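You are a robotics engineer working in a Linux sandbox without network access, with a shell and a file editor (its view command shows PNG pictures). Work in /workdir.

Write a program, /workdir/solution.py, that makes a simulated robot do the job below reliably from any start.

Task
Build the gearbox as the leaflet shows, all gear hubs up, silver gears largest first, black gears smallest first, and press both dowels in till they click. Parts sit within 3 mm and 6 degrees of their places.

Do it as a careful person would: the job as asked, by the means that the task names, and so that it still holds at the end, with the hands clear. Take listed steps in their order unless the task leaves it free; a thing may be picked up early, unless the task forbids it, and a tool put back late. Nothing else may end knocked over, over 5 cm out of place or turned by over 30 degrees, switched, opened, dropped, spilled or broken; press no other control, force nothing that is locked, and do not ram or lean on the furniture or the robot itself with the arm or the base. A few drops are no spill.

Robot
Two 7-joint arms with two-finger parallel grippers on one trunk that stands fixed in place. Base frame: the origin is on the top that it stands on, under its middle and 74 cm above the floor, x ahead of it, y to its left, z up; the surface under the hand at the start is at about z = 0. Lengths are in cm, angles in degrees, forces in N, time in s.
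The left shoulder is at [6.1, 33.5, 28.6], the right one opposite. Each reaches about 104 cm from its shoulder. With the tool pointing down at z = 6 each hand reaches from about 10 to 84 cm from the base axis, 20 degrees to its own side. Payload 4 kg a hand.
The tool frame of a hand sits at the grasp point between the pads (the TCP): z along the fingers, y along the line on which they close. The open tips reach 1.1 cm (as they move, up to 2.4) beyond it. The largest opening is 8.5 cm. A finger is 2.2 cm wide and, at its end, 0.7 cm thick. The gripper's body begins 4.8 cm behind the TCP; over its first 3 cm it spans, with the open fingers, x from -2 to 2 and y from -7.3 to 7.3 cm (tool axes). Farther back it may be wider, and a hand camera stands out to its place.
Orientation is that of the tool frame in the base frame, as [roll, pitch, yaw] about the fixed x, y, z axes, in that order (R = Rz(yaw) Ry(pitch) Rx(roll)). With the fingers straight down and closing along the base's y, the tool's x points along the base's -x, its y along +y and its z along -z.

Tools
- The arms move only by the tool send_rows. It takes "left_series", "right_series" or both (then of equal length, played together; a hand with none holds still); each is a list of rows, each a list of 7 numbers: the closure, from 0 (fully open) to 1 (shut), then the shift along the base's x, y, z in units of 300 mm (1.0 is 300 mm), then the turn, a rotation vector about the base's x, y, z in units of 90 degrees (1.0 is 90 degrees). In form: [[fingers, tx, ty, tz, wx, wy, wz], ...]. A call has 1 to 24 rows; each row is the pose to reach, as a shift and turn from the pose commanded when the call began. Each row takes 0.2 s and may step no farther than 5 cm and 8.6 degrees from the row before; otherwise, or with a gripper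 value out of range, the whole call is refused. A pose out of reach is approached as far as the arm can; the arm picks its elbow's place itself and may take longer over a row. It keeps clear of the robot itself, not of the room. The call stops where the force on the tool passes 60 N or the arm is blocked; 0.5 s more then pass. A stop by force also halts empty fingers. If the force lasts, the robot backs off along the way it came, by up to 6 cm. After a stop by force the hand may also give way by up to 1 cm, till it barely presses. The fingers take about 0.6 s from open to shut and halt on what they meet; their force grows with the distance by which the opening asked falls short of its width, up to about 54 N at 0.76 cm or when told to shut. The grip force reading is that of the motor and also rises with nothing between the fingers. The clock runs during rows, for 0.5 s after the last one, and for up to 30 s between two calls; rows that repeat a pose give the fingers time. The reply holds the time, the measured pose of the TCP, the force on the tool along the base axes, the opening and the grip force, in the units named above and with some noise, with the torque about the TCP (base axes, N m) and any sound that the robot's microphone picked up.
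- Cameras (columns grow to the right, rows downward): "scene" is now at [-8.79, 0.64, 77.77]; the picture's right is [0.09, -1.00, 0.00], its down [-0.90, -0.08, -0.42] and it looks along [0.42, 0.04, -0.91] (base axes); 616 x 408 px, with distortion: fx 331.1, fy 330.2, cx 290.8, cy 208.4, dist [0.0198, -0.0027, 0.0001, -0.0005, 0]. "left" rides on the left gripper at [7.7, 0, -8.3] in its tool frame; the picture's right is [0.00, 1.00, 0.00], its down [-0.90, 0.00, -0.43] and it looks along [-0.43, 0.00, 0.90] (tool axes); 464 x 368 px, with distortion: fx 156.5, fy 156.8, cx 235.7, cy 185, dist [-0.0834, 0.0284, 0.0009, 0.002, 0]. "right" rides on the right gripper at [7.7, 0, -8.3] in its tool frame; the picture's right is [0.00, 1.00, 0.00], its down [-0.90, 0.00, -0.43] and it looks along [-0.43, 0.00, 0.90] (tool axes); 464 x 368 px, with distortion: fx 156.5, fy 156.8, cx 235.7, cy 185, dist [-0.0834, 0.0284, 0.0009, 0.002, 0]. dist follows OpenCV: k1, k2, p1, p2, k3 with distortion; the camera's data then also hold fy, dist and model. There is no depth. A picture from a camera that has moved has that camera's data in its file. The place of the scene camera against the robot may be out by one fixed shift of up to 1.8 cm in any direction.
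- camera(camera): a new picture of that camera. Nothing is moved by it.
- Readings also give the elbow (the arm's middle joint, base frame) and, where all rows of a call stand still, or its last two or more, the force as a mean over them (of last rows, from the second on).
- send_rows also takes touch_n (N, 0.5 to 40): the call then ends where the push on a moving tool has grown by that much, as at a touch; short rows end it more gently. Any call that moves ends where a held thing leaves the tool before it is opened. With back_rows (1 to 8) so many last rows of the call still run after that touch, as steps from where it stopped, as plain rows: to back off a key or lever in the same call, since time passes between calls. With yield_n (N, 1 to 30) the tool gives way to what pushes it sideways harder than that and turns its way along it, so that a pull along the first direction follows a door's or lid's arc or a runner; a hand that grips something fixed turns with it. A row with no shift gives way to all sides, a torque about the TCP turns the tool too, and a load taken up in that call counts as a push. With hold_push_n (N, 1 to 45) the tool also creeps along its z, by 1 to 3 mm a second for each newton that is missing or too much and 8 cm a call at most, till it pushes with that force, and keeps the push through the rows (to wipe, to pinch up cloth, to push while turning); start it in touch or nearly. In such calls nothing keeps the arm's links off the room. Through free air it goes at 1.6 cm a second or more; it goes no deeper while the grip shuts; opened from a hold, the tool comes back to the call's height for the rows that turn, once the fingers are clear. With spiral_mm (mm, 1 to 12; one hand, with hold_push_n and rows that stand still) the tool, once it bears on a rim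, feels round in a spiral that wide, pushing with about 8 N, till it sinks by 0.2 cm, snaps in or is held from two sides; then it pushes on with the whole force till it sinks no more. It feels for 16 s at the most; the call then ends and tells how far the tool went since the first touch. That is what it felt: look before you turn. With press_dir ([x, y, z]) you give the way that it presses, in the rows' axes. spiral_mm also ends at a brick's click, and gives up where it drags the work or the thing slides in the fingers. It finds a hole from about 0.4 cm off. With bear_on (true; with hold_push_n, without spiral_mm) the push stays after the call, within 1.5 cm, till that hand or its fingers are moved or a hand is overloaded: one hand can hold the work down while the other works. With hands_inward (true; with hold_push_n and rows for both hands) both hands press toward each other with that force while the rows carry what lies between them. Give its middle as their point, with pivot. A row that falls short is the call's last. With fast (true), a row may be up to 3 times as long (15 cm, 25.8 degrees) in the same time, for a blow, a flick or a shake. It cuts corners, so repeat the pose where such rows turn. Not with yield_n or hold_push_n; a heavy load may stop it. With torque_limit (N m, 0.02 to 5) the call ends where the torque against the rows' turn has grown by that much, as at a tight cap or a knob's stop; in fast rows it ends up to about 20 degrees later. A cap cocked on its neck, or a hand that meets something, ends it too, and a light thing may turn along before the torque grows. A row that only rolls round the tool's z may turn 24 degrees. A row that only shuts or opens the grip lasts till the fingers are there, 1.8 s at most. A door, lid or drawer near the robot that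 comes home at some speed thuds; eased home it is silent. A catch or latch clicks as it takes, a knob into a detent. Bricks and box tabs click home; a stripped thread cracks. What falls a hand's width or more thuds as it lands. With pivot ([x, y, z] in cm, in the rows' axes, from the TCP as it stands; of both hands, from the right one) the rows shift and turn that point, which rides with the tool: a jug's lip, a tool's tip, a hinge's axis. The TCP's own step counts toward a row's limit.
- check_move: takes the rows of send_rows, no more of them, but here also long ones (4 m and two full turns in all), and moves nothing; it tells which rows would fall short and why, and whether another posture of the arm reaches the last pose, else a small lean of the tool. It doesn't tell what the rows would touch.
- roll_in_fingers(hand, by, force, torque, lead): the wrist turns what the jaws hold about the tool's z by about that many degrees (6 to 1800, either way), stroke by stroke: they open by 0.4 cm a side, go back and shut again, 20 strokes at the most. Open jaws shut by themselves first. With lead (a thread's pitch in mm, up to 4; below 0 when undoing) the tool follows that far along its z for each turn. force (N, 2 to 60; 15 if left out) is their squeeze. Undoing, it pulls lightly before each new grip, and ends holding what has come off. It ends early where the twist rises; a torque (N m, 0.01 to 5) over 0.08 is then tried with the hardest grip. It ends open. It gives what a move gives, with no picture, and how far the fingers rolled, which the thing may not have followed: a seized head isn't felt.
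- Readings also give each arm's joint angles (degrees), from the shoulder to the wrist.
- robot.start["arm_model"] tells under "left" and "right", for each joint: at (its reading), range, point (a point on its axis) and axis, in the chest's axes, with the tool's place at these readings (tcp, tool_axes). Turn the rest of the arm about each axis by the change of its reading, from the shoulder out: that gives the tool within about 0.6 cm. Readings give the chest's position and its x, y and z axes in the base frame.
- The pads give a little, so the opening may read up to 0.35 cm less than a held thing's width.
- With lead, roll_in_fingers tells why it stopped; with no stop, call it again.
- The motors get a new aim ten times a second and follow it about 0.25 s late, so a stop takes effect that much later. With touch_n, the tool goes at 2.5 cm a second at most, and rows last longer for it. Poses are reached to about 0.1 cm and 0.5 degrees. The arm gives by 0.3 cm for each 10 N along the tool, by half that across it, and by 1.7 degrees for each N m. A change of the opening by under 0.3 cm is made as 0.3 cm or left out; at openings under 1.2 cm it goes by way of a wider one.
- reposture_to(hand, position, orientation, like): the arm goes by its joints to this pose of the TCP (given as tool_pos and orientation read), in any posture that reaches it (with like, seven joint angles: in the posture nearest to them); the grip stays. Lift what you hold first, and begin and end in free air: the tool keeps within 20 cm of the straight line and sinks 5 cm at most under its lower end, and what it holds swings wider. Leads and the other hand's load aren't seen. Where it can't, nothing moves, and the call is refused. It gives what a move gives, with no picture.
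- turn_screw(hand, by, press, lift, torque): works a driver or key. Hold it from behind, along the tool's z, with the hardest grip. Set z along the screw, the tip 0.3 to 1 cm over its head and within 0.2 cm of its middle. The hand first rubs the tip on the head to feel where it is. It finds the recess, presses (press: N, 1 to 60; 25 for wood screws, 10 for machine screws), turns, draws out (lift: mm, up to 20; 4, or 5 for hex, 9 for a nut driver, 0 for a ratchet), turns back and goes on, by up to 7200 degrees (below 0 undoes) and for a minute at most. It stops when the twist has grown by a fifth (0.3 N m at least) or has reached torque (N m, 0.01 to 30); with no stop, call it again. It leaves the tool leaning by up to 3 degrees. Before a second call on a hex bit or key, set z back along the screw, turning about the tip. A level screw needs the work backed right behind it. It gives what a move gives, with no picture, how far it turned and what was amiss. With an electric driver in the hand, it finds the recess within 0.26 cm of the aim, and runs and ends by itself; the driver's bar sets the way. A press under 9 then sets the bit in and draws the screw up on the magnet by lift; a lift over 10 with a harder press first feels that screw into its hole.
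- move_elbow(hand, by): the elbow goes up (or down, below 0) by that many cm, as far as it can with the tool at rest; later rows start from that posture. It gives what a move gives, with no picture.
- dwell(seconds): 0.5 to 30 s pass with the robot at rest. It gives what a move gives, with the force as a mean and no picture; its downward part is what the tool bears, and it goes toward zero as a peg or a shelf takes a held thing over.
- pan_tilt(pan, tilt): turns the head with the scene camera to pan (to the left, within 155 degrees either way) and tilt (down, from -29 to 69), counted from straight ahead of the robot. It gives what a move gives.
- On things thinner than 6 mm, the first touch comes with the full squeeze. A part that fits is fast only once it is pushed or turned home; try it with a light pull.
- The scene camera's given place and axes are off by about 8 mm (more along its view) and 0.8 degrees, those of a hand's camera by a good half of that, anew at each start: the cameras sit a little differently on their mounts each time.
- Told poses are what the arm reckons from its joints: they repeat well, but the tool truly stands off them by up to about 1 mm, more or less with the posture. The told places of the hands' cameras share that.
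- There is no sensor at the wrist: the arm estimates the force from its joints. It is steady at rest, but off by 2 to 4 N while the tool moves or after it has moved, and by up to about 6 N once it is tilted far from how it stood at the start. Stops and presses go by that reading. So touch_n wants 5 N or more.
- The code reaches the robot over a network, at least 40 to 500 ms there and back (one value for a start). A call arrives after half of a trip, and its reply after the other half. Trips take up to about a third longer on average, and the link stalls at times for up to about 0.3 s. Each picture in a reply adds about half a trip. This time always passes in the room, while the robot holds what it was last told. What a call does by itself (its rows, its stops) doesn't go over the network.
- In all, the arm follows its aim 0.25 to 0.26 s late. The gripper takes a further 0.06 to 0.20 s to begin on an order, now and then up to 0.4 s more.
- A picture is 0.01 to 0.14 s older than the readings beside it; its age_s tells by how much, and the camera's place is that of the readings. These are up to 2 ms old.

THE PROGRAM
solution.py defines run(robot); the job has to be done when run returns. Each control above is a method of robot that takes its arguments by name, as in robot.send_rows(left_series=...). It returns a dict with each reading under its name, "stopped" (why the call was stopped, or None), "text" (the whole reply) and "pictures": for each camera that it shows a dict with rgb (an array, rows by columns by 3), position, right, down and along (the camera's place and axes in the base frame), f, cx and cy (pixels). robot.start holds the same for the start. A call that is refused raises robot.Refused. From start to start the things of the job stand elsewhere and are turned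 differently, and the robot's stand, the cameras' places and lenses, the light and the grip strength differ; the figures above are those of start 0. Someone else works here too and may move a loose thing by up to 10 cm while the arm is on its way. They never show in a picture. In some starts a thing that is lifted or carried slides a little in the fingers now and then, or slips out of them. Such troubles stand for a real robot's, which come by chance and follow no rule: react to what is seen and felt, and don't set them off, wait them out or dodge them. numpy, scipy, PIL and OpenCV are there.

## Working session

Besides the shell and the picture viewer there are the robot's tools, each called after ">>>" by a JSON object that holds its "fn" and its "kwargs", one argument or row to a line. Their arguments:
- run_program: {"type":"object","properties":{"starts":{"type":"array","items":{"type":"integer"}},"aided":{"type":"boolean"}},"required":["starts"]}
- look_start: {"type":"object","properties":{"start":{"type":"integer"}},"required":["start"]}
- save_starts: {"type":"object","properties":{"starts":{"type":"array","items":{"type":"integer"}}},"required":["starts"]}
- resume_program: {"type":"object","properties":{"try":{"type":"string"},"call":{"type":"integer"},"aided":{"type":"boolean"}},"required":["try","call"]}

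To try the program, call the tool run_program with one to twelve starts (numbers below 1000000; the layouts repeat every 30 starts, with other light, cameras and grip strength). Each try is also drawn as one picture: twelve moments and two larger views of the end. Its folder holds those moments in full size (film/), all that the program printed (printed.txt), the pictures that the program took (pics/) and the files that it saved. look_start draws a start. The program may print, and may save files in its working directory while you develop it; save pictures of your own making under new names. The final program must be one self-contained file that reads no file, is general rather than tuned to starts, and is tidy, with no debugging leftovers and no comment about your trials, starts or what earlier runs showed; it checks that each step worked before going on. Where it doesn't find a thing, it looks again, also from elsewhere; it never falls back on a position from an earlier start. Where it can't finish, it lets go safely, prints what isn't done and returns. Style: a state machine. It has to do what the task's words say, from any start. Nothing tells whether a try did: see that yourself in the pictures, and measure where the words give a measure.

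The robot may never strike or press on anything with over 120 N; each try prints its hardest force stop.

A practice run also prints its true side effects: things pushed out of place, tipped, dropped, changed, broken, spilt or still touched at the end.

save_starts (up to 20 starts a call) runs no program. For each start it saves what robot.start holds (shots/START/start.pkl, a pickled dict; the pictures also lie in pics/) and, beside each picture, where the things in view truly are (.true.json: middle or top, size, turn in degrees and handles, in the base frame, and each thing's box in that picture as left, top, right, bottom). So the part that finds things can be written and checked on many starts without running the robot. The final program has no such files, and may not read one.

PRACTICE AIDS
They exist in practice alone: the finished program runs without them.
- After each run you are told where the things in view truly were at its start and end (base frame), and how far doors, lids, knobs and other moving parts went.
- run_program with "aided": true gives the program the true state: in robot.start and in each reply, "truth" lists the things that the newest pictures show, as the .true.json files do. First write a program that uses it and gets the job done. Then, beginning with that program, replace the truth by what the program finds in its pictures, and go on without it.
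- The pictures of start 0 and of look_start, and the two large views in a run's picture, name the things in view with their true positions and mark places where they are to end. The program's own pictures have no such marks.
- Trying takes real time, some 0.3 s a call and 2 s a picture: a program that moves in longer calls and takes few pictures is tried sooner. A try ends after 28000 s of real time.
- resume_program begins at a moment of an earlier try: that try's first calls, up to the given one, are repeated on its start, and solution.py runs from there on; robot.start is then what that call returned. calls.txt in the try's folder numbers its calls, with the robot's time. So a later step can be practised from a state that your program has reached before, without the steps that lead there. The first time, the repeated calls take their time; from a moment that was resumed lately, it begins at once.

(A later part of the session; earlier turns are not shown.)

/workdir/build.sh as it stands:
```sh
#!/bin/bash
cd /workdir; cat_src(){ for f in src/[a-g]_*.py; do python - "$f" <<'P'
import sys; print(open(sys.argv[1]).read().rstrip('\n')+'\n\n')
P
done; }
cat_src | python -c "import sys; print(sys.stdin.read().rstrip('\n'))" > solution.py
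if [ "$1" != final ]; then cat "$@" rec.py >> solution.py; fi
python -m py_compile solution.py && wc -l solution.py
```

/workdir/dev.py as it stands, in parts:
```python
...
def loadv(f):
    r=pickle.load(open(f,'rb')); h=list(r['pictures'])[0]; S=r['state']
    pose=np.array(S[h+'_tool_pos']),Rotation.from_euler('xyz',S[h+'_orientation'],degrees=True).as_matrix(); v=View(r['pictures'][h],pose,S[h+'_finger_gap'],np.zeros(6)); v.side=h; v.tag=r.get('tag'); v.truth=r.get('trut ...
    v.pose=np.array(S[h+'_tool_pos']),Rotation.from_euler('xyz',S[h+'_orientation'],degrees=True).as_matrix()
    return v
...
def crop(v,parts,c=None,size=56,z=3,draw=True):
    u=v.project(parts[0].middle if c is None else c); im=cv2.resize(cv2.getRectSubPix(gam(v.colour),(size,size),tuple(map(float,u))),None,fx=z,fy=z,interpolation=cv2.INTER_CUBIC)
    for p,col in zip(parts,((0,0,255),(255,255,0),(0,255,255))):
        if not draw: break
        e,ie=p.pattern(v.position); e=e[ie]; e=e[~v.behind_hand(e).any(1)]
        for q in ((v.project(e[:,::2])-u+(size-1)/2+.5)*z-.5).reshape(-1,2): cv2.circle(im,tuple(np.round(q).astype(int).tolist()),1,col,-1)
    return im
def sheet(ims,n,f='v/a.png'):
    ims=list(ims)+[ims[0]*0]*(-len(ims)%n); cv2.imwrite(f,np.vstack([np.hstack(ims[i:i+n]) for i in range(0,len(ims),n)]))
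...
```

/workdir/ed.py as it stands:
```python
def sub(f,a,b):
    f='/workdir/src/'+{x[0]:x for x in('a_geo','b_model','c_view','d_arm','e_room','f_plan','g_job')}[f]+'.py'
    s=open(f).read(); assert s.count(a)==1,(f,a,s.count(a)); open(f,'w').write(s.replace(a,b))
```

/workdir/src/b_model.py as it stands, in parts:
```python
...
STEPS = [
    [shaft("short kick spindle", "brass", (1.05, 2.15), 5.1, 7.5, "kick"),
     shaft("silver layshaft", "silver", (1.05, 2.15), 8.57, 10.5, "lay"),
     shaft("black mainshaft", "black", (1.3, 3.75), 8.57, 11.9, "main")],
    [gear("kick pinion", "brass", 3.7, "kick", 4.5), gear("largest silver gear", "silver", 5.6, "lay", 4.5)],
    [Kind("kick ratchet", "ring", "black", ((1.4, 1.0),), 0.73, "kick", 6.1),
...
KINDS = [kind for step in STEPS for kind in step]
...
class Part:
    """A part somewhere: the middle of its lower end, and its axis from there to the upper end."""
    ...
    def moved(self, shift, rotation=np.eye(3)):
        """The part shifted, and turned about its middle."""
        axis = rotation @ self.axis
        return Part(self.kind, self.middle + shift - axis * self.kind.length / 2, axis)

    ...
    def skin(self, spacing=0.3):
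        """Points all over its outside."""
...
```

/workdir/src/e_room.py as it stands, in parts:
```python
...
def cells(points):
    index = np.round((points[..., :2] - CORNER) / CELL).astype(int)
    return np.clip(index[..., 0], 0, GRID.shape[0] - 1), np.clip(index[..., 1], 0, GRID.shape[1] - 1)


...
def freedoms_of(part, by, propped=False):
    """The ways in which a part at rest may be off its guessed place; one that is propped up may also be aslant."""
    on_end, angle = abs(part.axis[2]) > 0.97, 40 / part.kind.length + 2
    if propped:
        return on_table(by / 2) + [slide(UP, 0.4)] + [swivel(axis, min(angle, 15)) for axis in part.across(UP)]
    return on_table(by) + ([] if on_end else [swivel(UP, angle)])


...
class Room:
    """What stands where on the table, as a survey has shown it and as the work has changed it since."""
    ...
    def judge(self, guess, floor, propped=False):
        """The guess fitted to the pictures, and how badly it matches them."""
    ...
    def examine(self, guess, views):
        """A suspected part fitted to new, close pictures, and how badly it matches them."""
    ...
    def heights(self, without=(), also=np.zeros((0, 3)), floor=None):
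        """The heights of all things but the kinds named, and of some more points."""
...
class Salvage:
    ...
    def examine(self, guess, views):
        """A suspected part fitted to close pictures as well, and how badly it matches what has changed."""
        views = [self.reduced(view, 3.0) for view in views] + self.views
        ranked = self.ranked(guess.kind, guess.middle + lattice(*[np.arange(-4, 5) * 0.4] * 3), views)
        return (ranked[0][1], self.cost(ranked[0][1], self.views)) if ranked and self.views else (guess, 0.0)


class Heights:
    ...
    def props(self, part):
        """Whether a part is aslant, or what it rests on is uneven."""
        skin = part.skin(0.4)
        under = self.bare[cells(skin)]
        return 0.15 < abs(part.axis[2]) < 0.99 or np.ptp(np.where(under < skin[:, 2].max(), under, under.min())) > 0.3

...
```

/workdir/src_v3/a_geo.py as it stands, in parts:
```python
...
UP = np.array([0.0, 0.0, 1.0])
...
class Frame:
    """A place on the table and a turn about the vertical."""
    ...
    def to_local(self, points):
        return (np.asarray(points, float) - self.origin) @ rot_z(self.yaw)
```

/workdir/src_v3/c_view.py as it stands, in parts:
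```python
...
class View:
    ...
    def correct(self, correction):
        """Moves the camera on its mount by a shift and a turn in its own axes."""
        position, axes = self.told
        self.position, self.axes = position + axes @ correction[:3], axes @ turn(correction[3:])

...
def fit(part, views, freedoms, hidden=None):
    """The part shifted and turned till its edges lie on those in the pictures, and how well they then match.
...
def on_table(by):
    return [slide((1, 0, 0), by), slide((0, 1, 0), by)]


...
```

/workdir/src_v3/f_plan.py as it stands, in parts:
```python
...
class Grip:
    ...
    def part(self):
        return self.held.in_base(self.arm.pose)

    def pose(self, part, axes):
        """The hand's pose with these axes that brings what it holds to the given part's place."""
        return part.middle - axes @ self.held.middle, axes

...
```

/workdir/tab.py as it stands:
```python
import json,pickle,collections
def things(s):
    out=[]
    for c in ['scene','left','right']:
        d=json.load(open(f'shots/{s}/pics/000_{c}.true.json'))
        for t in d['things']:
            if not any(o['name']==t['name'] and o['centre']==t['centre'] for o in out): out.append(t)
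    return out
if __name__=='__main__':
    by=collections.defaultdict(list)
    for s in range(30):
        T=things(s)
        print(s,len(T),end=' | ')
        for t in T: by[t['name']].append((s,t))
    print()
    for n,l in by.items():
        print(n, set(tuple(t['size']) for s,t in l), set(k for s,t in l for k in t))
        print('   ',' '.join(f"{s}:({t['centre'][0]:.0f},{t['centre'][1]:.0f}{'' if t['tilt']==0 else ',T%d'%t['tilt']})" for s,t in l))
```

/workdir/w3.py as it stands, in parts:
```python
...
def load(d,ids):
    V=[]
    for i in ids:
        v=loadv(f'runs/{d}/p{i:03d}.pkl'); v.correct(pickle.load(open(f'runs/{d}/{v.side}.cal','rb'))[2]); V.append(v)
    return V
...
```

```bash
cd /workdir && awk '$1>=207 && $1<=226' runs/066_start257/moves.txt | cut -c1-260; cat > c066.py <<'E'
from dev import *
d='runs/066_start257'
cal={s:pickle.load(open(f'{d}/{s}.cal','rb')) for s in('left','right') if os.path.exists(f'{d}/{s}.cal')}
print(cal)
C={'left':[-0.13, 0.18, -1.03, 0.36, 0.59, -0.27],'right':[0.16, -0.46, -0.45, -0.11, 0.48, 0.11]}
V={}
for n in range(63,68):
    v=loadv(f'{d}/p{n:03d}.pkl'); v.correct(np.array(C[v.side])); V[n]=v; print(n,v.side,v.pose[0],v.position)
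k=STEPS[5][0]
p=Part(k,np.array([42.13,6.35,0.]),UP)
ims=[]
for n in range(63,67):
    v=V[n]
    near,far=(fit(p,[v],freedoms_of(p,by)) for by in(.35,1.))
    print(n,near[0].middle,near[1],far[0].middle,far[1])
    ims+= [crop(v,[p],size=70,z=5,draw=False),crop(v,[p,p.moved(np.array([-.51,-.17,0]))],size=70,z=5)]
sheet(ims,4)
E
python c066.py
```

```text
207 1257.6 search.examine.look_around.travel [sealed bearing] l send  [42.37, 6.3, 7.44] [180, 0, -150] F [-1.6, -3.0, 1.1] gap 0.0  j [35, 36, -1, 104, 2, 40, 112] 
208 PIC 63 search.examine.look_around
209 1261.8 search.examine.look_around.travel [sealed bearing] l send  [42.32, 6.33, 8.22] [180, 0, -75] F [-1.0, -2.7, 0.4] gap 0.0  j [48, 36, 17, 104, -16, 42, 53] 
210 PIC 64 search.examine.look_around
211 1266.0 search.examine.look_around.travel [sealed bearing] l send  [42.35, 6.36, 5.59] [180, 0, 0] F [-0.9, -0.8, 1.6] gap 0.0  j [60, 42, 36, 106, -35, 44, -4] 
212 PIC 65 search.examine.look_around
212 NOTE verify sealed bearing [42.31  6.33  0.5 ] [0. 0. 1.] -> (array([42.13,  6.35,  0.5 ]), array([0., 0., 1.])) [-0.51 -0.58]
213 1270.6 pick [sealed bearing] l send  [42.35, 6.35, 5.6] [180, 0, 0] F [-0.8, -0.8, 1.7] gap 4.24  j [60, 42, 36, 106, -35, 44, -4] 
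214 1272.2 pick.travel [sealed bearing] l move  [42.37, 6.35, 5.6] [180, 0, 0] F [-0.8, -2.2, 0.1] gap 4.24  j [51, 40, 22, 105, -22, 40, -16] ['left hand out of reach, approached as far as the arm can: row 1']
215 1275.0 pick.travel [sealed bearing] l send  [42.64, 6.33, 5.22] [-180, 24, 0] F [0.4, -2.4, 2.2] gap 4.24  j [38, 52, 17, 82, -24, 72, -12] 
216 PIC 66 pick
216 NOTE confirm sealed bearing [42.13  6.35  0.5 ] -> (array([-0.51, -0.17,  0.  ]), array([0., 0., 1.]))
217 1276.2 pick [sealed bearing] l send  [42.15, 6.17, 4.69] [-180, 24, 0] F [1.3, -0.2, 2.2] gap 4.24  j [38, 52, 17, 83, -25, 71, -12] 
218 1278.0 pick [sealed bearing] l send {'touch_n': 8} [42.14, 6.19, 2.79] [-180, 24, 0] F [-0.7, -1.1, 1.3] gap 4.24  j [38, 54, 17, 83, -25, 69, -11] 
219 1279.5 pick.take_hold [sealed bearing] l send  [42.15, 6.18, 2.81] [-180, 24, 0] F [-0.4, -1.2, 1.6] gap 3.17  j [38, 54, 17, 83, -25, 69, -11] 
220 1284.1 insert.travel [sealed bearing] l send  [45.2, -3.33, 17.0] [180, 24, -75] F [0.2, -2.0, 0.9] gap 3.17 foot 14.24 j [52, 54, 8, 51, 5, 96, 29] 
221 PIC 67 insert.has_slid
222 1287.2 insert.travel [sealed bearing] l send  [33.73, -3.38, 17.01] [180, 24, -75] F [0.8, -1.7, 1.2] gap 3.17 foot 14.25 j [61, 44, 8, 72, 3, 87, 20] 
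223 1289.0 insert [sealed bearing] l send {'touch_n': 8} [33.7, -3.27, 15.04] [180, 24, -75] F [-0.3, -1.0, 1.2] gap 3.17 foot 12.28 j [61, 45, 7, 74, 3, 84, 19] ['stopped in row 1 (left hand)']
224 1290.5 insert [sealed bearing] l send {'touch_n': 22} [33.72, -3.39, 14.68] [180, 24, -75] F [-0.7, -2.0, 3.5] gap 3.17 foot 11.92 j [61, 45, 7, 74, 3, 84, 19] ['stopped in row 2 (left hand)']
225 1291.9 press [sealed bearing] l send  [33.72, -3.39, 14.68] [180, 24, -75] F [-0.6, -1.8, 3.4] gap 4.24  j [61, 45, 7, 74, 3, 84, 19] 
226 1292.9 press [sealed bearing] l send  [33.72, -3.36, 17.89] [180, 24, -75] F [0.3, -1.1, -0.2] gap 4.24  j [61, 43, 7, 71, 3, 88, 19] 
{'left': (array([33.54, -2.84,  0.  ]), -0.07, array([-0.13,  0.18, -1.03,  0.36,  0.59, -0.27])), 'right': (array([33.59, -2.8 ,  0.  ]), 0.05, array([ 0.16, -0.46, -0.45, -0.11,  0.48,  0.11]))}
63 left [42.37  6.3   7.44] [35.49  2.19 16.72]
64 left [42.32  6.33  8.22] [44.51 -1.31 17.55]
65 left [42.35  6.36  5.59] [50.33  6.49 14.9 ]
66 left [42.64  6.33  5.22] [53.72  6.44 10.46]
67 left [45.2  -3.33 17.  ] [ 48.2  -13.97  22.29]
63 [42.37  6.35  0.5 ] 0.4675416946411133 [42.37  6.35  0.5 ] 0.4672868251800537
64 [42.11  6.42  0.5 ] 0.5810612440109253 [42.1   6.41  0.5 ] 0.5811747908592224
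65 [41.68  6.13  0.5 ] 0.5183348655700684 [41.37  6.01  0.5 ] 0.5439450144767761
66 [41.62  6.17  0.5 ] 0.4290032684803009 [41.26  6.05  0.5 ] 0.4520183503627777
```

View /workdir/v/a.png

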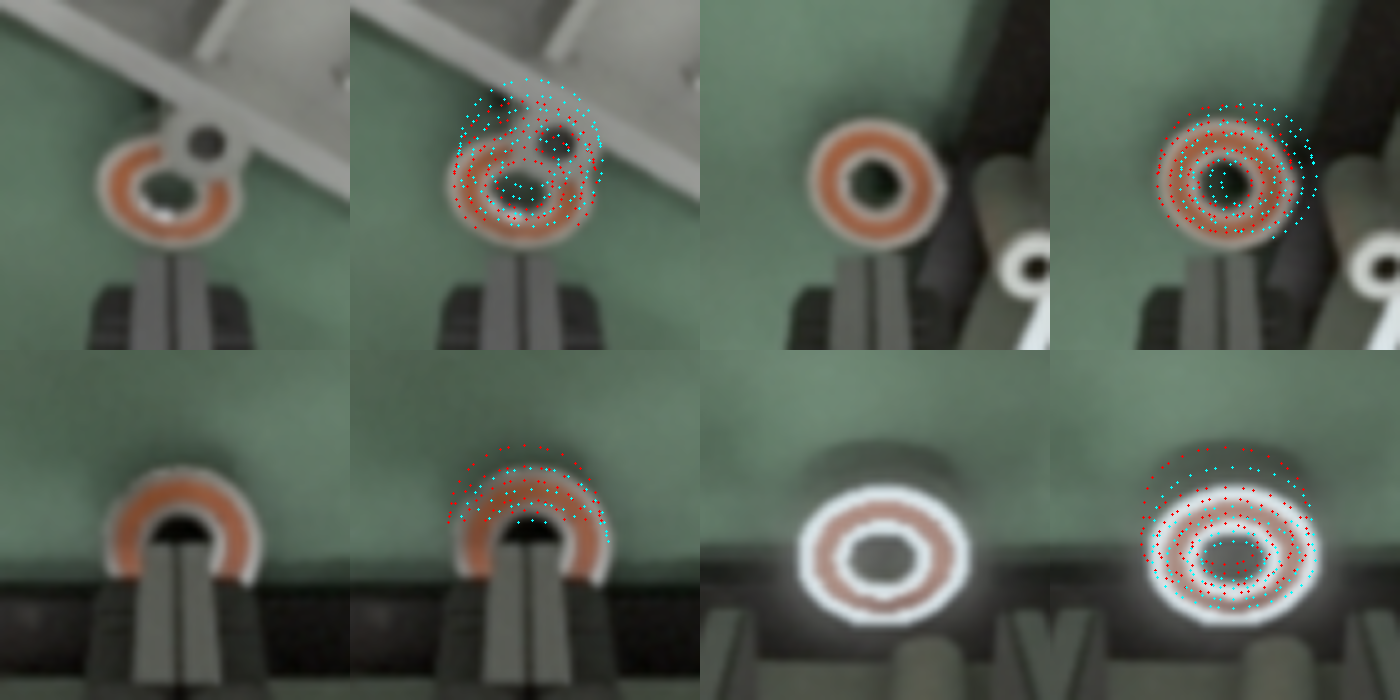

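```bash
cd /workdir && grep -n "PLATE\b\|PLATE_Z\|^BOLTS\|^LUGS" src/b_model.py | head; sed -n 218,262p src/e_room.py; cat >> c066.py <<'E'
W=[V[n] for n in (63,64,65)]
for z in (0,.3,.6,.9,1.2):
    q=Part(k,np.array([42.13-z*.3,6.3,z]),UP)
    a,s=fit(q,W,on_table(.8)); b,t=fit(a,[V[66]],on_table(.8)); print(z,a.middle,'%.3f'%s,b.middle,'%.3f'%t)
q=Part(k,np.array([42.0,6.3,.5]),UP)
for _ in range(2):
  q,s=fit(q,W+[V[66]],freedoms_of(q,1.,True)); print(q.middle,q.axis,s)
case=Frame(np.array([33.56,-2.82,0]),0.)
print(case.to_local(q.middle))
E
python c066.py | tail -9
```

```text
4:PLATE_Z, FLOOR_Z, CRANK_Z, SEAT_Z, RIM_Z, BOSS_Z = 0.85, 2.2, 3.8, 4.2, 5.2, 6.2
8:LUGS = [(-5.931, 0.006), (-2.581, -8.491), (5.956, 1.769), (5.953, 8.123), (3.484, 17.16), (-4.046, 15.849)]
11:PLATE = [(-6.95, -10.05), (6.85, -10.05), (6.85, 19.7), (-6.95, 19.7)]
12:BOLTS = [(x, y) for x in (-5.95, 5.95) for y in (-9.1, 18.8)]
        for hole in self.holes():
            yield [(standing(kind, hole), 0.0) for kind in kinds if kind.form == "shaft"]

    def judge(self, guess, floor, propped=False):
        """The guess fitted to the pictures, and how badly it matches them."""
        views = nearest_views(self.views, guess, floor, 5)
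        if not views:
            return guess, math.inf
        part, score = fit(guess, views[:3], freedoms_of(guess, 0.8, propped), floor.hides)
        if propped:
            part, score = fit(part, views[:4], freedoms_of(part, 0.8, propped), floor.hides)
        views = nearest_views(self.views, part, floor, 5) or views
        score *= min(sum(not floor.hides(part.middle, view.position) for view in views) / 2.3, 1)
        if part.is_lying_shaft:
            score += 0.6 * np.mean([collar_showing(part, view) for view in views[:3]]) - 0.1
        bare = mat_showing(part, views)
        if part.kind.form == "shaft" and part.is_flat and bare < 0.1:
            score += 0.2 * mat_showing(part, views, around=circle(1.7, 0, 8)) ** 2
        return part, 0.22 * off_colour(part, views[:3]) + 0.4 * bare + 0.6 * floor.sunk(part) - score

    def assign(self, kinds, guessing, distrusted):
        """Decides which of the things seen is which part."""
        things, floor = [], self.heights(floor=self.built)
        for guesses in guessing({replace(kind, place="") for kind in kinds}):
            best = {}
            for guess, misfit in guesses:
                part, cost = self.judge(guess, floor)
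                cost += any(part.is_like(other, within=1.0) for other in distrusted)
                if cost + misfit < best.get(part.kind.name, (None, 0.0))[1]:
                    best[part.kind.name] = part, cost + misfit
            things += [best] * bool(best)
        likeliest = [min(thing.values(), key=lambda option: option[1]) for thing in things]
        things = [thing for thing, (part, cost) in zip(things, likeliest) if not any(
            less < cost and apart(part.middle, rival.middle) < rival.kind.radius + 0.3 for rival, less in likeliest)]
        costs = np.array([[thing.get(kind.name, (None, 0.0))[1] for thing in things] + [0.0] for kind in kinds])
        self.loose += [replace(things[j][kinds[i].name][0], kind=kinds[i])
                       for i, j in zip(*linear_sum_assignment(costs)) if costs[i, j] < -0.2]

    def find_parts(self, kinds, distrusted=()):
        for rods, guessing in ((False, self.ring_guesses), (True, self.rod_guesses)):
            if group := [kind for kind in kinds if kind.is_rod == rods]:
                self.assign(group, guessing, distrusted)
        self.map_bulk()

    def doubts(self, kind, floor):
66 [41.62  6.17  0.5 ] 0.4290032684803009 [41.26  6.05  0.5 ] 0.4520183503627777
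0 [42.15  6.32  0.5 ] 0.470 [41.6   5.97  0.5 ] 0.449
0.3 [42.18  6.26  0.8 ] 0.498 [41.54  6.22  0.8 ] 0.450
0.6 [42.23  6.18  1.1 ] 0.482 [42.3  6.2  1.1] 0.454
0.9 [42.16  6.22  1.4 ] 0.495 [42.63  6.2   1.4 ] 0.453
1.2 [42.02  6.12  1.7 ] 0.480 [42.55  6.12  1.7 ] 0.423
[42.04  6.22  0.97] [ 0.33 -0.02  0.94] 0.52891352478887
[42.04  6.22  0.97] [ 0.33 -0.02  0.94] 0.5292125327486388
[8.48 9.04 0.97]
```

```bash
cd /workdir && sed -n 108,135p src/b_model.py; grep -n "sure" src/f_plan.py; python - <<'E'
from ed import sub
sub('e','''        judged += [(*self.judge(way, floor, propped=True), 0.04 if floor.props(guess) else 0.15) for way in ways]
''','''        may_lean = floor.props(guess) or not guess.kind.is_rod and floor.adjoins(guess)
        judged += [(*self.judge(way, floor, propped=True), 0.04 if may_lean else 0.15) for way in ways]
''')
sub('e','''    def settled(self, part):
''','''    def adjoins(self, part):
        """Whether something stands close beside a part."""
        return bool(self.grown[2][cells(part.skin(0.4))].any())

    def settled(self, part):
''')
E
cat > c066b.py <<'E'
from dev import *
d='runs/066_start257'
C={'left':[-0.13, 0.18, -1.03, 0.36, 0.59, -0.27],'right':[0.16, -0.46, -0.45, -0.11, 0.48, 0.11]}
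def L(a,b):
    V=[]
    for n in range(a,b+1):
        v=loadv(f'{d}/p{n:03d}.pkl'); v.correct(np.array(C[v.side])); V.append(v)
    return V
case=Frame(np.array([33.565,-2.82,0]),0.)
fitted=[k for k in KINDS if k.form not in ('bearing','dowel')]+[STEPS[5][1]]
room=Room(L(41,62),case,fitted); k=STEPS[5][0]
g=Part(k,np.array([42.31,6.33,0.]),UP)
floor=room.heights(floor=room.built); print(floor.props(g),floor.adjoins(g))
p,c=room.examine(g,L(63,65)); print(p.middle,p.axis,c,p.is_flat)
for w,pr in ((floor.settled(g),False),(g,True)):
    p,c=room.judge(w,floor,pr); print(pr,p.middle,p.axis,c)
E
python c066b.py
```

```text
    @property
    def middle(self):
        return self.at(self.kind.length / 2)

    @property
    def is_lying_shaft(self):
        return self.kind.form == "shaft" and bool(abs(self.axis[2]) < 0.7)

    @property
    def is_on_edge(self):
        return not self.kind.is_rod and bool(abs(self.axis[2]) < 0.3)

    @property
    def is_flat(self):
        """Whether one of its ends rests squarely on the table."""
        return bool(abs(self.axis[2]) > 0.99 and self.middle[2] < self.kind.length / 2 + 0.25)

    @property
    def is_stray(self):
        """Whether it rests on or against something, so that its attitude cannot be told exactly."""
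        return bool(0.15 < abs(self.axis[2]) < 0.99) if self.kind.is_rod else not self.is_flat

    def is_like(self, other, within):
        """Whether the other is the same sort of part at about the same place."""
        return self.kind.name == other.kind.name and apart(self.middle, other.middle) < within

    def moved(self, shift, rotation=np.eye(3)):
15:    sure: bool              # whether it is known well enough how the part sits in the fingers
17:    gauged: bool = False    # whether the part's place in the fingers has been measured since it was taken
42:        return self.sure or y[between_pads].max(initial=0) > 0.44 * self.width
96:    return Grip(arm, held, width, round(width + play, 1), sure=not part.is_stray)
179:        carrying = exposure(grip.arm.case, start, spot, seat.foot)
217:            cost += exposure(giver.case, giver.position, part.middle, seat.foot)
230:def exposure(case, *stops):
False True
[42.06  6.25  1.03] [ 0.3  -0.06  0.95] -0.5783157973754697 False
False [42.13  6.35  0.5 ] [0. 0. 1.] -0.5070567605007126
True [42.06  6.25  1.03] [ 0.3  -0.06  0.95] -0.5783157973754697
```

```bash
cd /workdir && awk 'length>120' src/*.py; ./build.sh final && cp solution.py final_v4.py && rm -rf src_v4 && cp -r src src_v4 && grep -n "open(\|pickle\|truth\|import" solution.py; python -m pyflakes solution.py 2>&1 | head
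```

```text
2168 solution.py
5:import math
6:from collections import Counter
7:from contextlib import suppress
8:from copy import copy
9:from dataclasses import dataclass, replace
10:from enum import Enum
11:from functools import lru_cache
13:import cv2
14:import numpy as np
15:from scipy.optimize import least_squares, linear_sum_assignment
16:from scipy.spatial.transform import Rotation
python3.13: No module named pyflakes
```

>>> {"fn": "run_program", "kwargs": {
  "starts": [258,259,260,261]
}}

```text
start 258: the program ran to its end; ended at 1165 s after 599 calls; force stops 0; side effects: none; picture: runs/067_start258/film.png
truly, at the start (base frame, cm): black mainshaft middle [40.8, -10.0, 6.7], turned -89.0 degrees; silver layshaft middle [40.9, -15.0, 6.0], turned -89.0 degrees; short kick spindle middle [16.7, -3.0, 0.9], turned 86.0 degrees; largest silver gear middle [32.0, 23.3, 0.8], turned 117.0 degrees; large silver gear middle [45.2, 43.1, 0.8], turned -178.0 degrees; medium silver gear middle [41.8, 12.2, 0.8], turned 0.0 degrees; small silver gear middle [18.2, 22.0, 0.8], turned -61.0 degrees; small black gear middle [18.4, 30.4, 0.8], turned 60.0 degrees; medium black gear middle [35.3, 44.6, 0.8], turned -65.0 degrees; large black gear middle [44.0, 30.6, 0.8], turned -7.0 degrees; kick pinion middle [19.6, -26.9, 0.8], turned 66.0 degrees; kick ratchet middle [16.0, 1.7, 0.5], turned 83.0 degrees; sealed bearing middle [16.4, 14.5, 0.5], turned 93.0 degrees; sealed bearing middle [38.9, -49.3, 0.5], turned -143.0 degrees; hollow dowel middle [13.6, -13.8, 0.6], turned 145.0 degrees; hollow dowel middle [49.8, -25.2, 0.6], turned -98.0 degrees
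truly, at the end (base frame, cm): black mainshaft middle [28.5, 1.4, 8.3], turned -15.0 degrees; silver layshaft middle [28.5, -2.8, 7.6], turned -120.0 degrees; short kick spindle middle [26.9, -7.2, 6.1], turned 110.0 degrees; largest silver gear middle [28.5, -2.8, 5.3], turned 12.0 degrees; large silver gear middle [28.5, -2.8, 6.9], turned 107.0 degrees; medium silver gear middle [28.5, -2.8, 8.5], turned -45.0 degrees; small silver gear middle [28.5, -2.8, 10.1], turned 74.0 degrees; small black gear middle [28.5, 1.4, 6.9], turned 121.0 degrees; medium black gear middle [28.5, 1.4, 8.5], turned -171.0 degrees; large black gear middle [28.5, 1.4, 10.1], turned 126.0 degrees; kick pinion middle [26.9, -7.3, 5.3], turned -164.0 degrees; kick ratchet middle [26.9, -7.2, 6.6], turned -112.0 degrees; sealed bearing middle [28.5, 1.4, 11.4], turned -164.0 degrees; sealed bearing middle [28.5, -2.8, 11.4], turned -68.0 degrees; hollow dowel middle [23.4, 5.2, 6.5], turned 144.0 degrees; hollow dowel middle [31.3, -8.1, 6.5], turned -123.0 degrees
PICK large black gear: it is not where it was seen
The gearbox is built.

start 259: the program ran to its end; ended at 1201 s after 559 calls; force stops 0; side effects: none; picture: runs/067_start259/film.png
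truly, at the start (base frame, cm): black mainshaft middle [41.9, -21.1, 6.7], turned -100.0 degrees; silver layshaft middle [41.1, -26.0, 6.0], turned -100.0 degrees; short kick spindle middle [60.6, -30.7, 3.8], turned 157.0 degrees; largest silver gear middle [17.9, 25.9, 0.8], turned 40.0 degrees; large silver gear middle [17.3, 13.1, 0.8], turned 39.0 degrees; medium silver gear middle [38.5, 42.3, 0.8], turned 108.0 degrees; small silver gear middle [19.1, 4.1, 0.8], turned 40.0 degrees; small black gear middle [36.5, 35.5, 0.8], turned -157.0 degrees; medium black gear middle [45.5, 13.1, 0.8], turned 2.0 degrees; large black gear middle [30.0, 24.8, 0.8], turned -98.0 degrees; kick pinion middle [13.3, -15.9, 0.8], turned 179.0 degrees; kick ratchet middle [48.4, -34.6, 0.5], turned -9.0 degrees; sealed bearing middle [24.2, -20.4, 0.5], turned -97.0 degrees; sealed bearing middle [21.1, -9.7, 0.5], turned 179.0 degrees; hollow dowel middle [32.0, -24.0, 0.6], turned -100.0 degrees; hollow dowel middle [31.6, -28.8, 0.6], turned -18.0 degrees
truly, at the end (base frame, cm): black mainshaft middle [33.5, 1.4, 8.3], turned 5.0 degrees; silver layshaft middle [33.5, -2.8, 7.6], turned -26.0 degrees; short kick spindle middle [31.9, -7.3, 6.1], turned -84.0 degrees; largest silver gear middle [33.5, -2.8, 5.3], turned -64.0 degrees; large silver gear middle [33.5, -2.8, 6.9], turned -51.0 degrees; medium silver gear middle [33.5, -2.8, 8.5], turned 3.0 degrees; small silver gear middle [33.5, -2.8, 10.1], turned 175.0 degrees; large black gear middle [33.5, 1.4, 10.1], turned 37.0 degrees; kick pinion middle [31.9, -7.3, 5.3], turned 22.0 degrees; kick ratchet middle [31.9, -7.3, 6.6], turned -170.0 degrees; sealed bearing middle [33.5, -2.8, 11.4], turned -157.0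 degrees; sealed bearing middle [33.5, 1.4, 11.4], turned -76.0 degrees; hollow dowel middle [28.4, 5.1, 6.4], turned -150.0 degrees; hollow dowel middle [36.3, -8.1, 6.4], turned 60.0 degrees; folded orange t-shirt middle [30.0, 80.8, 2.9], turned -89.0 degrees; folded orange t-shirt middle [29.6, 79.8, 0.9], turned -91.0 degrees
PICK largest silver gear: it is not where it was seen
The gearbox is built.

start 260: the program ran to its end; ended at 926 s after 480 calls; force stops 0; side effects: none; picture: runs/067_start260/film.png
truly, at the start (base frame, cm): black mainshaft middle [44.8, -23.7, 6.7], turned -88.0 degrees; silver layshaft middle [44.9, -28.7, 6.0], turned -88.0 degrees; short kick spindle middle [19.5, -24.4, 3.8], turned 96.0 degrees; largest silver gear middle [34.9, 27.8, 0.8], turned 167.0 degrees; large silver gear middle [52.4, 43.0, 0.8], turned 151.0 degrees; medium silver gear middle [43.3, 31.8, 0.8], turned 161.0 degrees; small silver gear middle [55.9, 28.9, 0.8], turned -106.0 degrees; small black gear middle [26.7, 47.8, 0.8], turned -179.0 degrees; medium black gear middle [7.9, 24.2, 0.8], turned -95.0 degrees; large black gear middle [45.8, 9.1, 0.8], turned -54.0 degrees; kick pinion middle [46.1, -7.7, 0.8], turned -175.0 degrees; kick ratchet middle [28.1, -19.0, 0.5], turned -142.0 degrees; sealed bearing middle [17.2, -29.9, 0.5], turned -59.0 degrees; sealed bearing middle [38.9, -17.5, 0.5], turned -158.0 degrees; hollow dowel middle [39.3, -38.8, 0.6], turned 141.0 degrees; hollow dowel middle [30.2, -39.8, 0.6], turned 162.0 degrees
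truly, at the end (base frame, cm): black mainshaft middle [33.5, 1.4, 8.3], turned 17.0 degrees; silver layshaft middle [33.5, -2.8, 7.6], turned -89.0 degrees; short kick spindle middle [31.9, -7.2, 6.1], turned 51.0 degrees; largest silver gear middle [33.5, -2.8, 5.3], turned 78.0 degrees; large silver gear middle [33.5, -2.8, 6.9], turned 76.0 degrees; medium silver gear middle [33.5, -2.8, 8.5], turned 85.0 degrees; small silver gear middle [33.5, -2.8, 10.1], turned 119.0 degrees; small black gear middle [33.5, 1.4, 6.9], turned -148.0 degrees; medium black gear middle [33.5, 1.4, 8.5], turned 56.0 degrees; large black gear middle [33.5, 1.4, 10.1], turned 22.0 degrees; kick pinion middle [31.9, -7.2, 5.3], turned -102.0 degrees; kick ratchet middle [31.9, -7.2, 6.6], turned -67.0 degrees; sealed bearing middle [33.5, 1.4, 11.4], turned -147.0 degrees; sealed bearing middle [33.5, -2.8, 11.4], turned -158.0 degrees; hollow dowel middle [36.2, -8.1, 6.4], turned 149.0 degrees; hollow dowel middle [28.4, 5.1, 6.4], turned 93.0 degrees
The gearbox is built.

start 261: the program ran to its end; ended at 1022 s after 490 calls; force stops 0; side effects: none; picture: runs/067_start261/film.png
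truly, at the start (base frame, cm): black mainshaft middle [44.9, -33.0, 6.7], turned -91.0 degrees; silver layshaft middle [44.7, -38.0, 6.0], turned -91.0 degrees; short kick spindle middle [25.6, -24.7, 3.8], turned -41.0 degrees; largest silver gear middle [43.4, 32.7, 0.8], turned -108.0 degrees; large silver gear middle [18.2, 24.5, 0.8], turned -81.0 degrees; medium silver gear middle [47.5, 17.8, 0.8], turned -99.0 degrees; small silver gear middle [13.1, -7.9, 0.8], turned -74.0 degrees; small black gear middle [46.6, -4.0, 0.8], turned -115.0 degrees; medium black gear middle [57.0, 20.8, 0.8], turned -140.0 degrees; large black gear middle [34.4, 13.9, 0.8], turned 61.0 degrees; kick pinion middle [27.9, -31.1, 0.8], turned -141.0 degrees; kick ratchet middle [46.0, -19.9, 0.5], turned -173.0 degrees; sealed bearing middle [14.2, -23.1, 0.5], turned -23.0 degrees; sealed bearing middle [21.4, -4.1, 0.5], turned 54.0 degrees; hollow dowel middle [50.6, -43.2, 0.6], turned 39.0 degrees; hollow dowel middle [39.1, -34.3, 0.6], turned -18.0 degrees
truly, at the end (base frame, cm): black mainshaft middle [33.5, -8.6, 8.3], turned -17.0 degrees; silver layshaft middle [33.5, -12.8, 7.6], turned -92.0 degrees; short kick spindle middle [31.9, -17.2, 6.1], turned -41.0 degrees; largest silver gear middle [33.5, -12.8, 5.3], turned -77.0 degrees; large silver gear middle [33.5, -12.8, 6.9], turned -126.0 degrees; medium silver gear middle [33.5, -12.8, 8.5], turned 171.0 degrees; small silver gear middle [33.5, -12.8, 10.1], turned 1.0 degrees; small black gear middle [33.5, -8.6, 6.9], turned -9.0 degrees; medium black gear middle [33.5, -8.6, 8.5], turned 40.0 degrees; large black gear middle [33.5, -8.6, 10.1], turned 151.0 degrees; kick pinion middle [31.8, -17.3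, 5.3], turned 132.0 degrees; kick ratchet middle [31.9, -17.2, 6.6], turned -112.0 degrees; sealed bearing middle [33.5, -12.8, 11.4], turned -158.0 degrees; sealed bearing middle [33.5, -8.6, 11.4], turned 129.0 degrees; hollow dowel middle [36.2, -18.1, 6.4], turned -122.0 degrees; hollow dowel middle [28.4, -4.9, 6.4], turned 48.0 degrees
The gearbox is built.
```

```bash
cd /workdir; cat hubs2.py | head -30; python hubs2.py runs/067_start258 runs/067_start259 runs/067_start260 runs/067_start261 2>&1 | tail; grep -c snap runs/067_start2*/calls.txt
```

```text
from cal1 import *
ims=[]
for d in sys.argv[1:]:
    G=setups(d); first={}
    for s,fs in G:
        if s not in first and len(fs)>=17:
            V=[loadpic(f) for f in fs[:17]]; sc,case,c=find_case(V[0]); case,c,_=calibrate([V[0],V[1],V[5]],case,c)
            for _ in range(2): case,c,m=calibrate(V,case,c)
            first[s]=c
    num=lambda f:int(os.path.basename(f).split('_')[0])
    fs=sorted([f for s,g in G for f in g],key=num)[34:]
    mid=case.to_base((0,0.5,7)); opts=[]
    for f in fs:
        v=loadpic(f,4); v.correct(first[f.split('_')[-1][:-4]]); v.n=num(f)
        pts=mid+circle(3,0,8)
        if (~v.behind_hand(pts)).mean()>.8 and np.linalg.norm(v.position-mid)<30: opts.append((v.cm_per_pixel(mid),v))
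    lo,hi=opts[0][1].n+60,opts[-1][1].n; edges=np.linspace(lo,hi,17); row=[]
    for a,b in zip(edges,edges[1:]):
        o=[x for x in opts if a<=x[1].n<b]
        if not o: continue
        v=min(o,key=cost_of)[1]
        n=int(13/v.cm_per_pixel(mid)); im=cv2.resize(cv2.getRectSubPix(gam(v.colour,.6),(n,n),tuple(map(float,v.project(mid)))),(220,220),interpolation=cv2.INTER_CUBIC)
        cv2.putText(im,d[-3:]+':'+os.path.basename(v.file)[:-4],(4,16),0,.5,(0,255,255),1); row.append(im)
    ims+=row+[np.zeros((220,220,3),np.uint8)]*(-len(row)%7)
sheet(ims,7)
runs/067_start258/calls.txt:0
runs/067_start259/calls.txt:0
runs/067_start260/calls.txt:0
runs/067_start261/calls.txt:0
```

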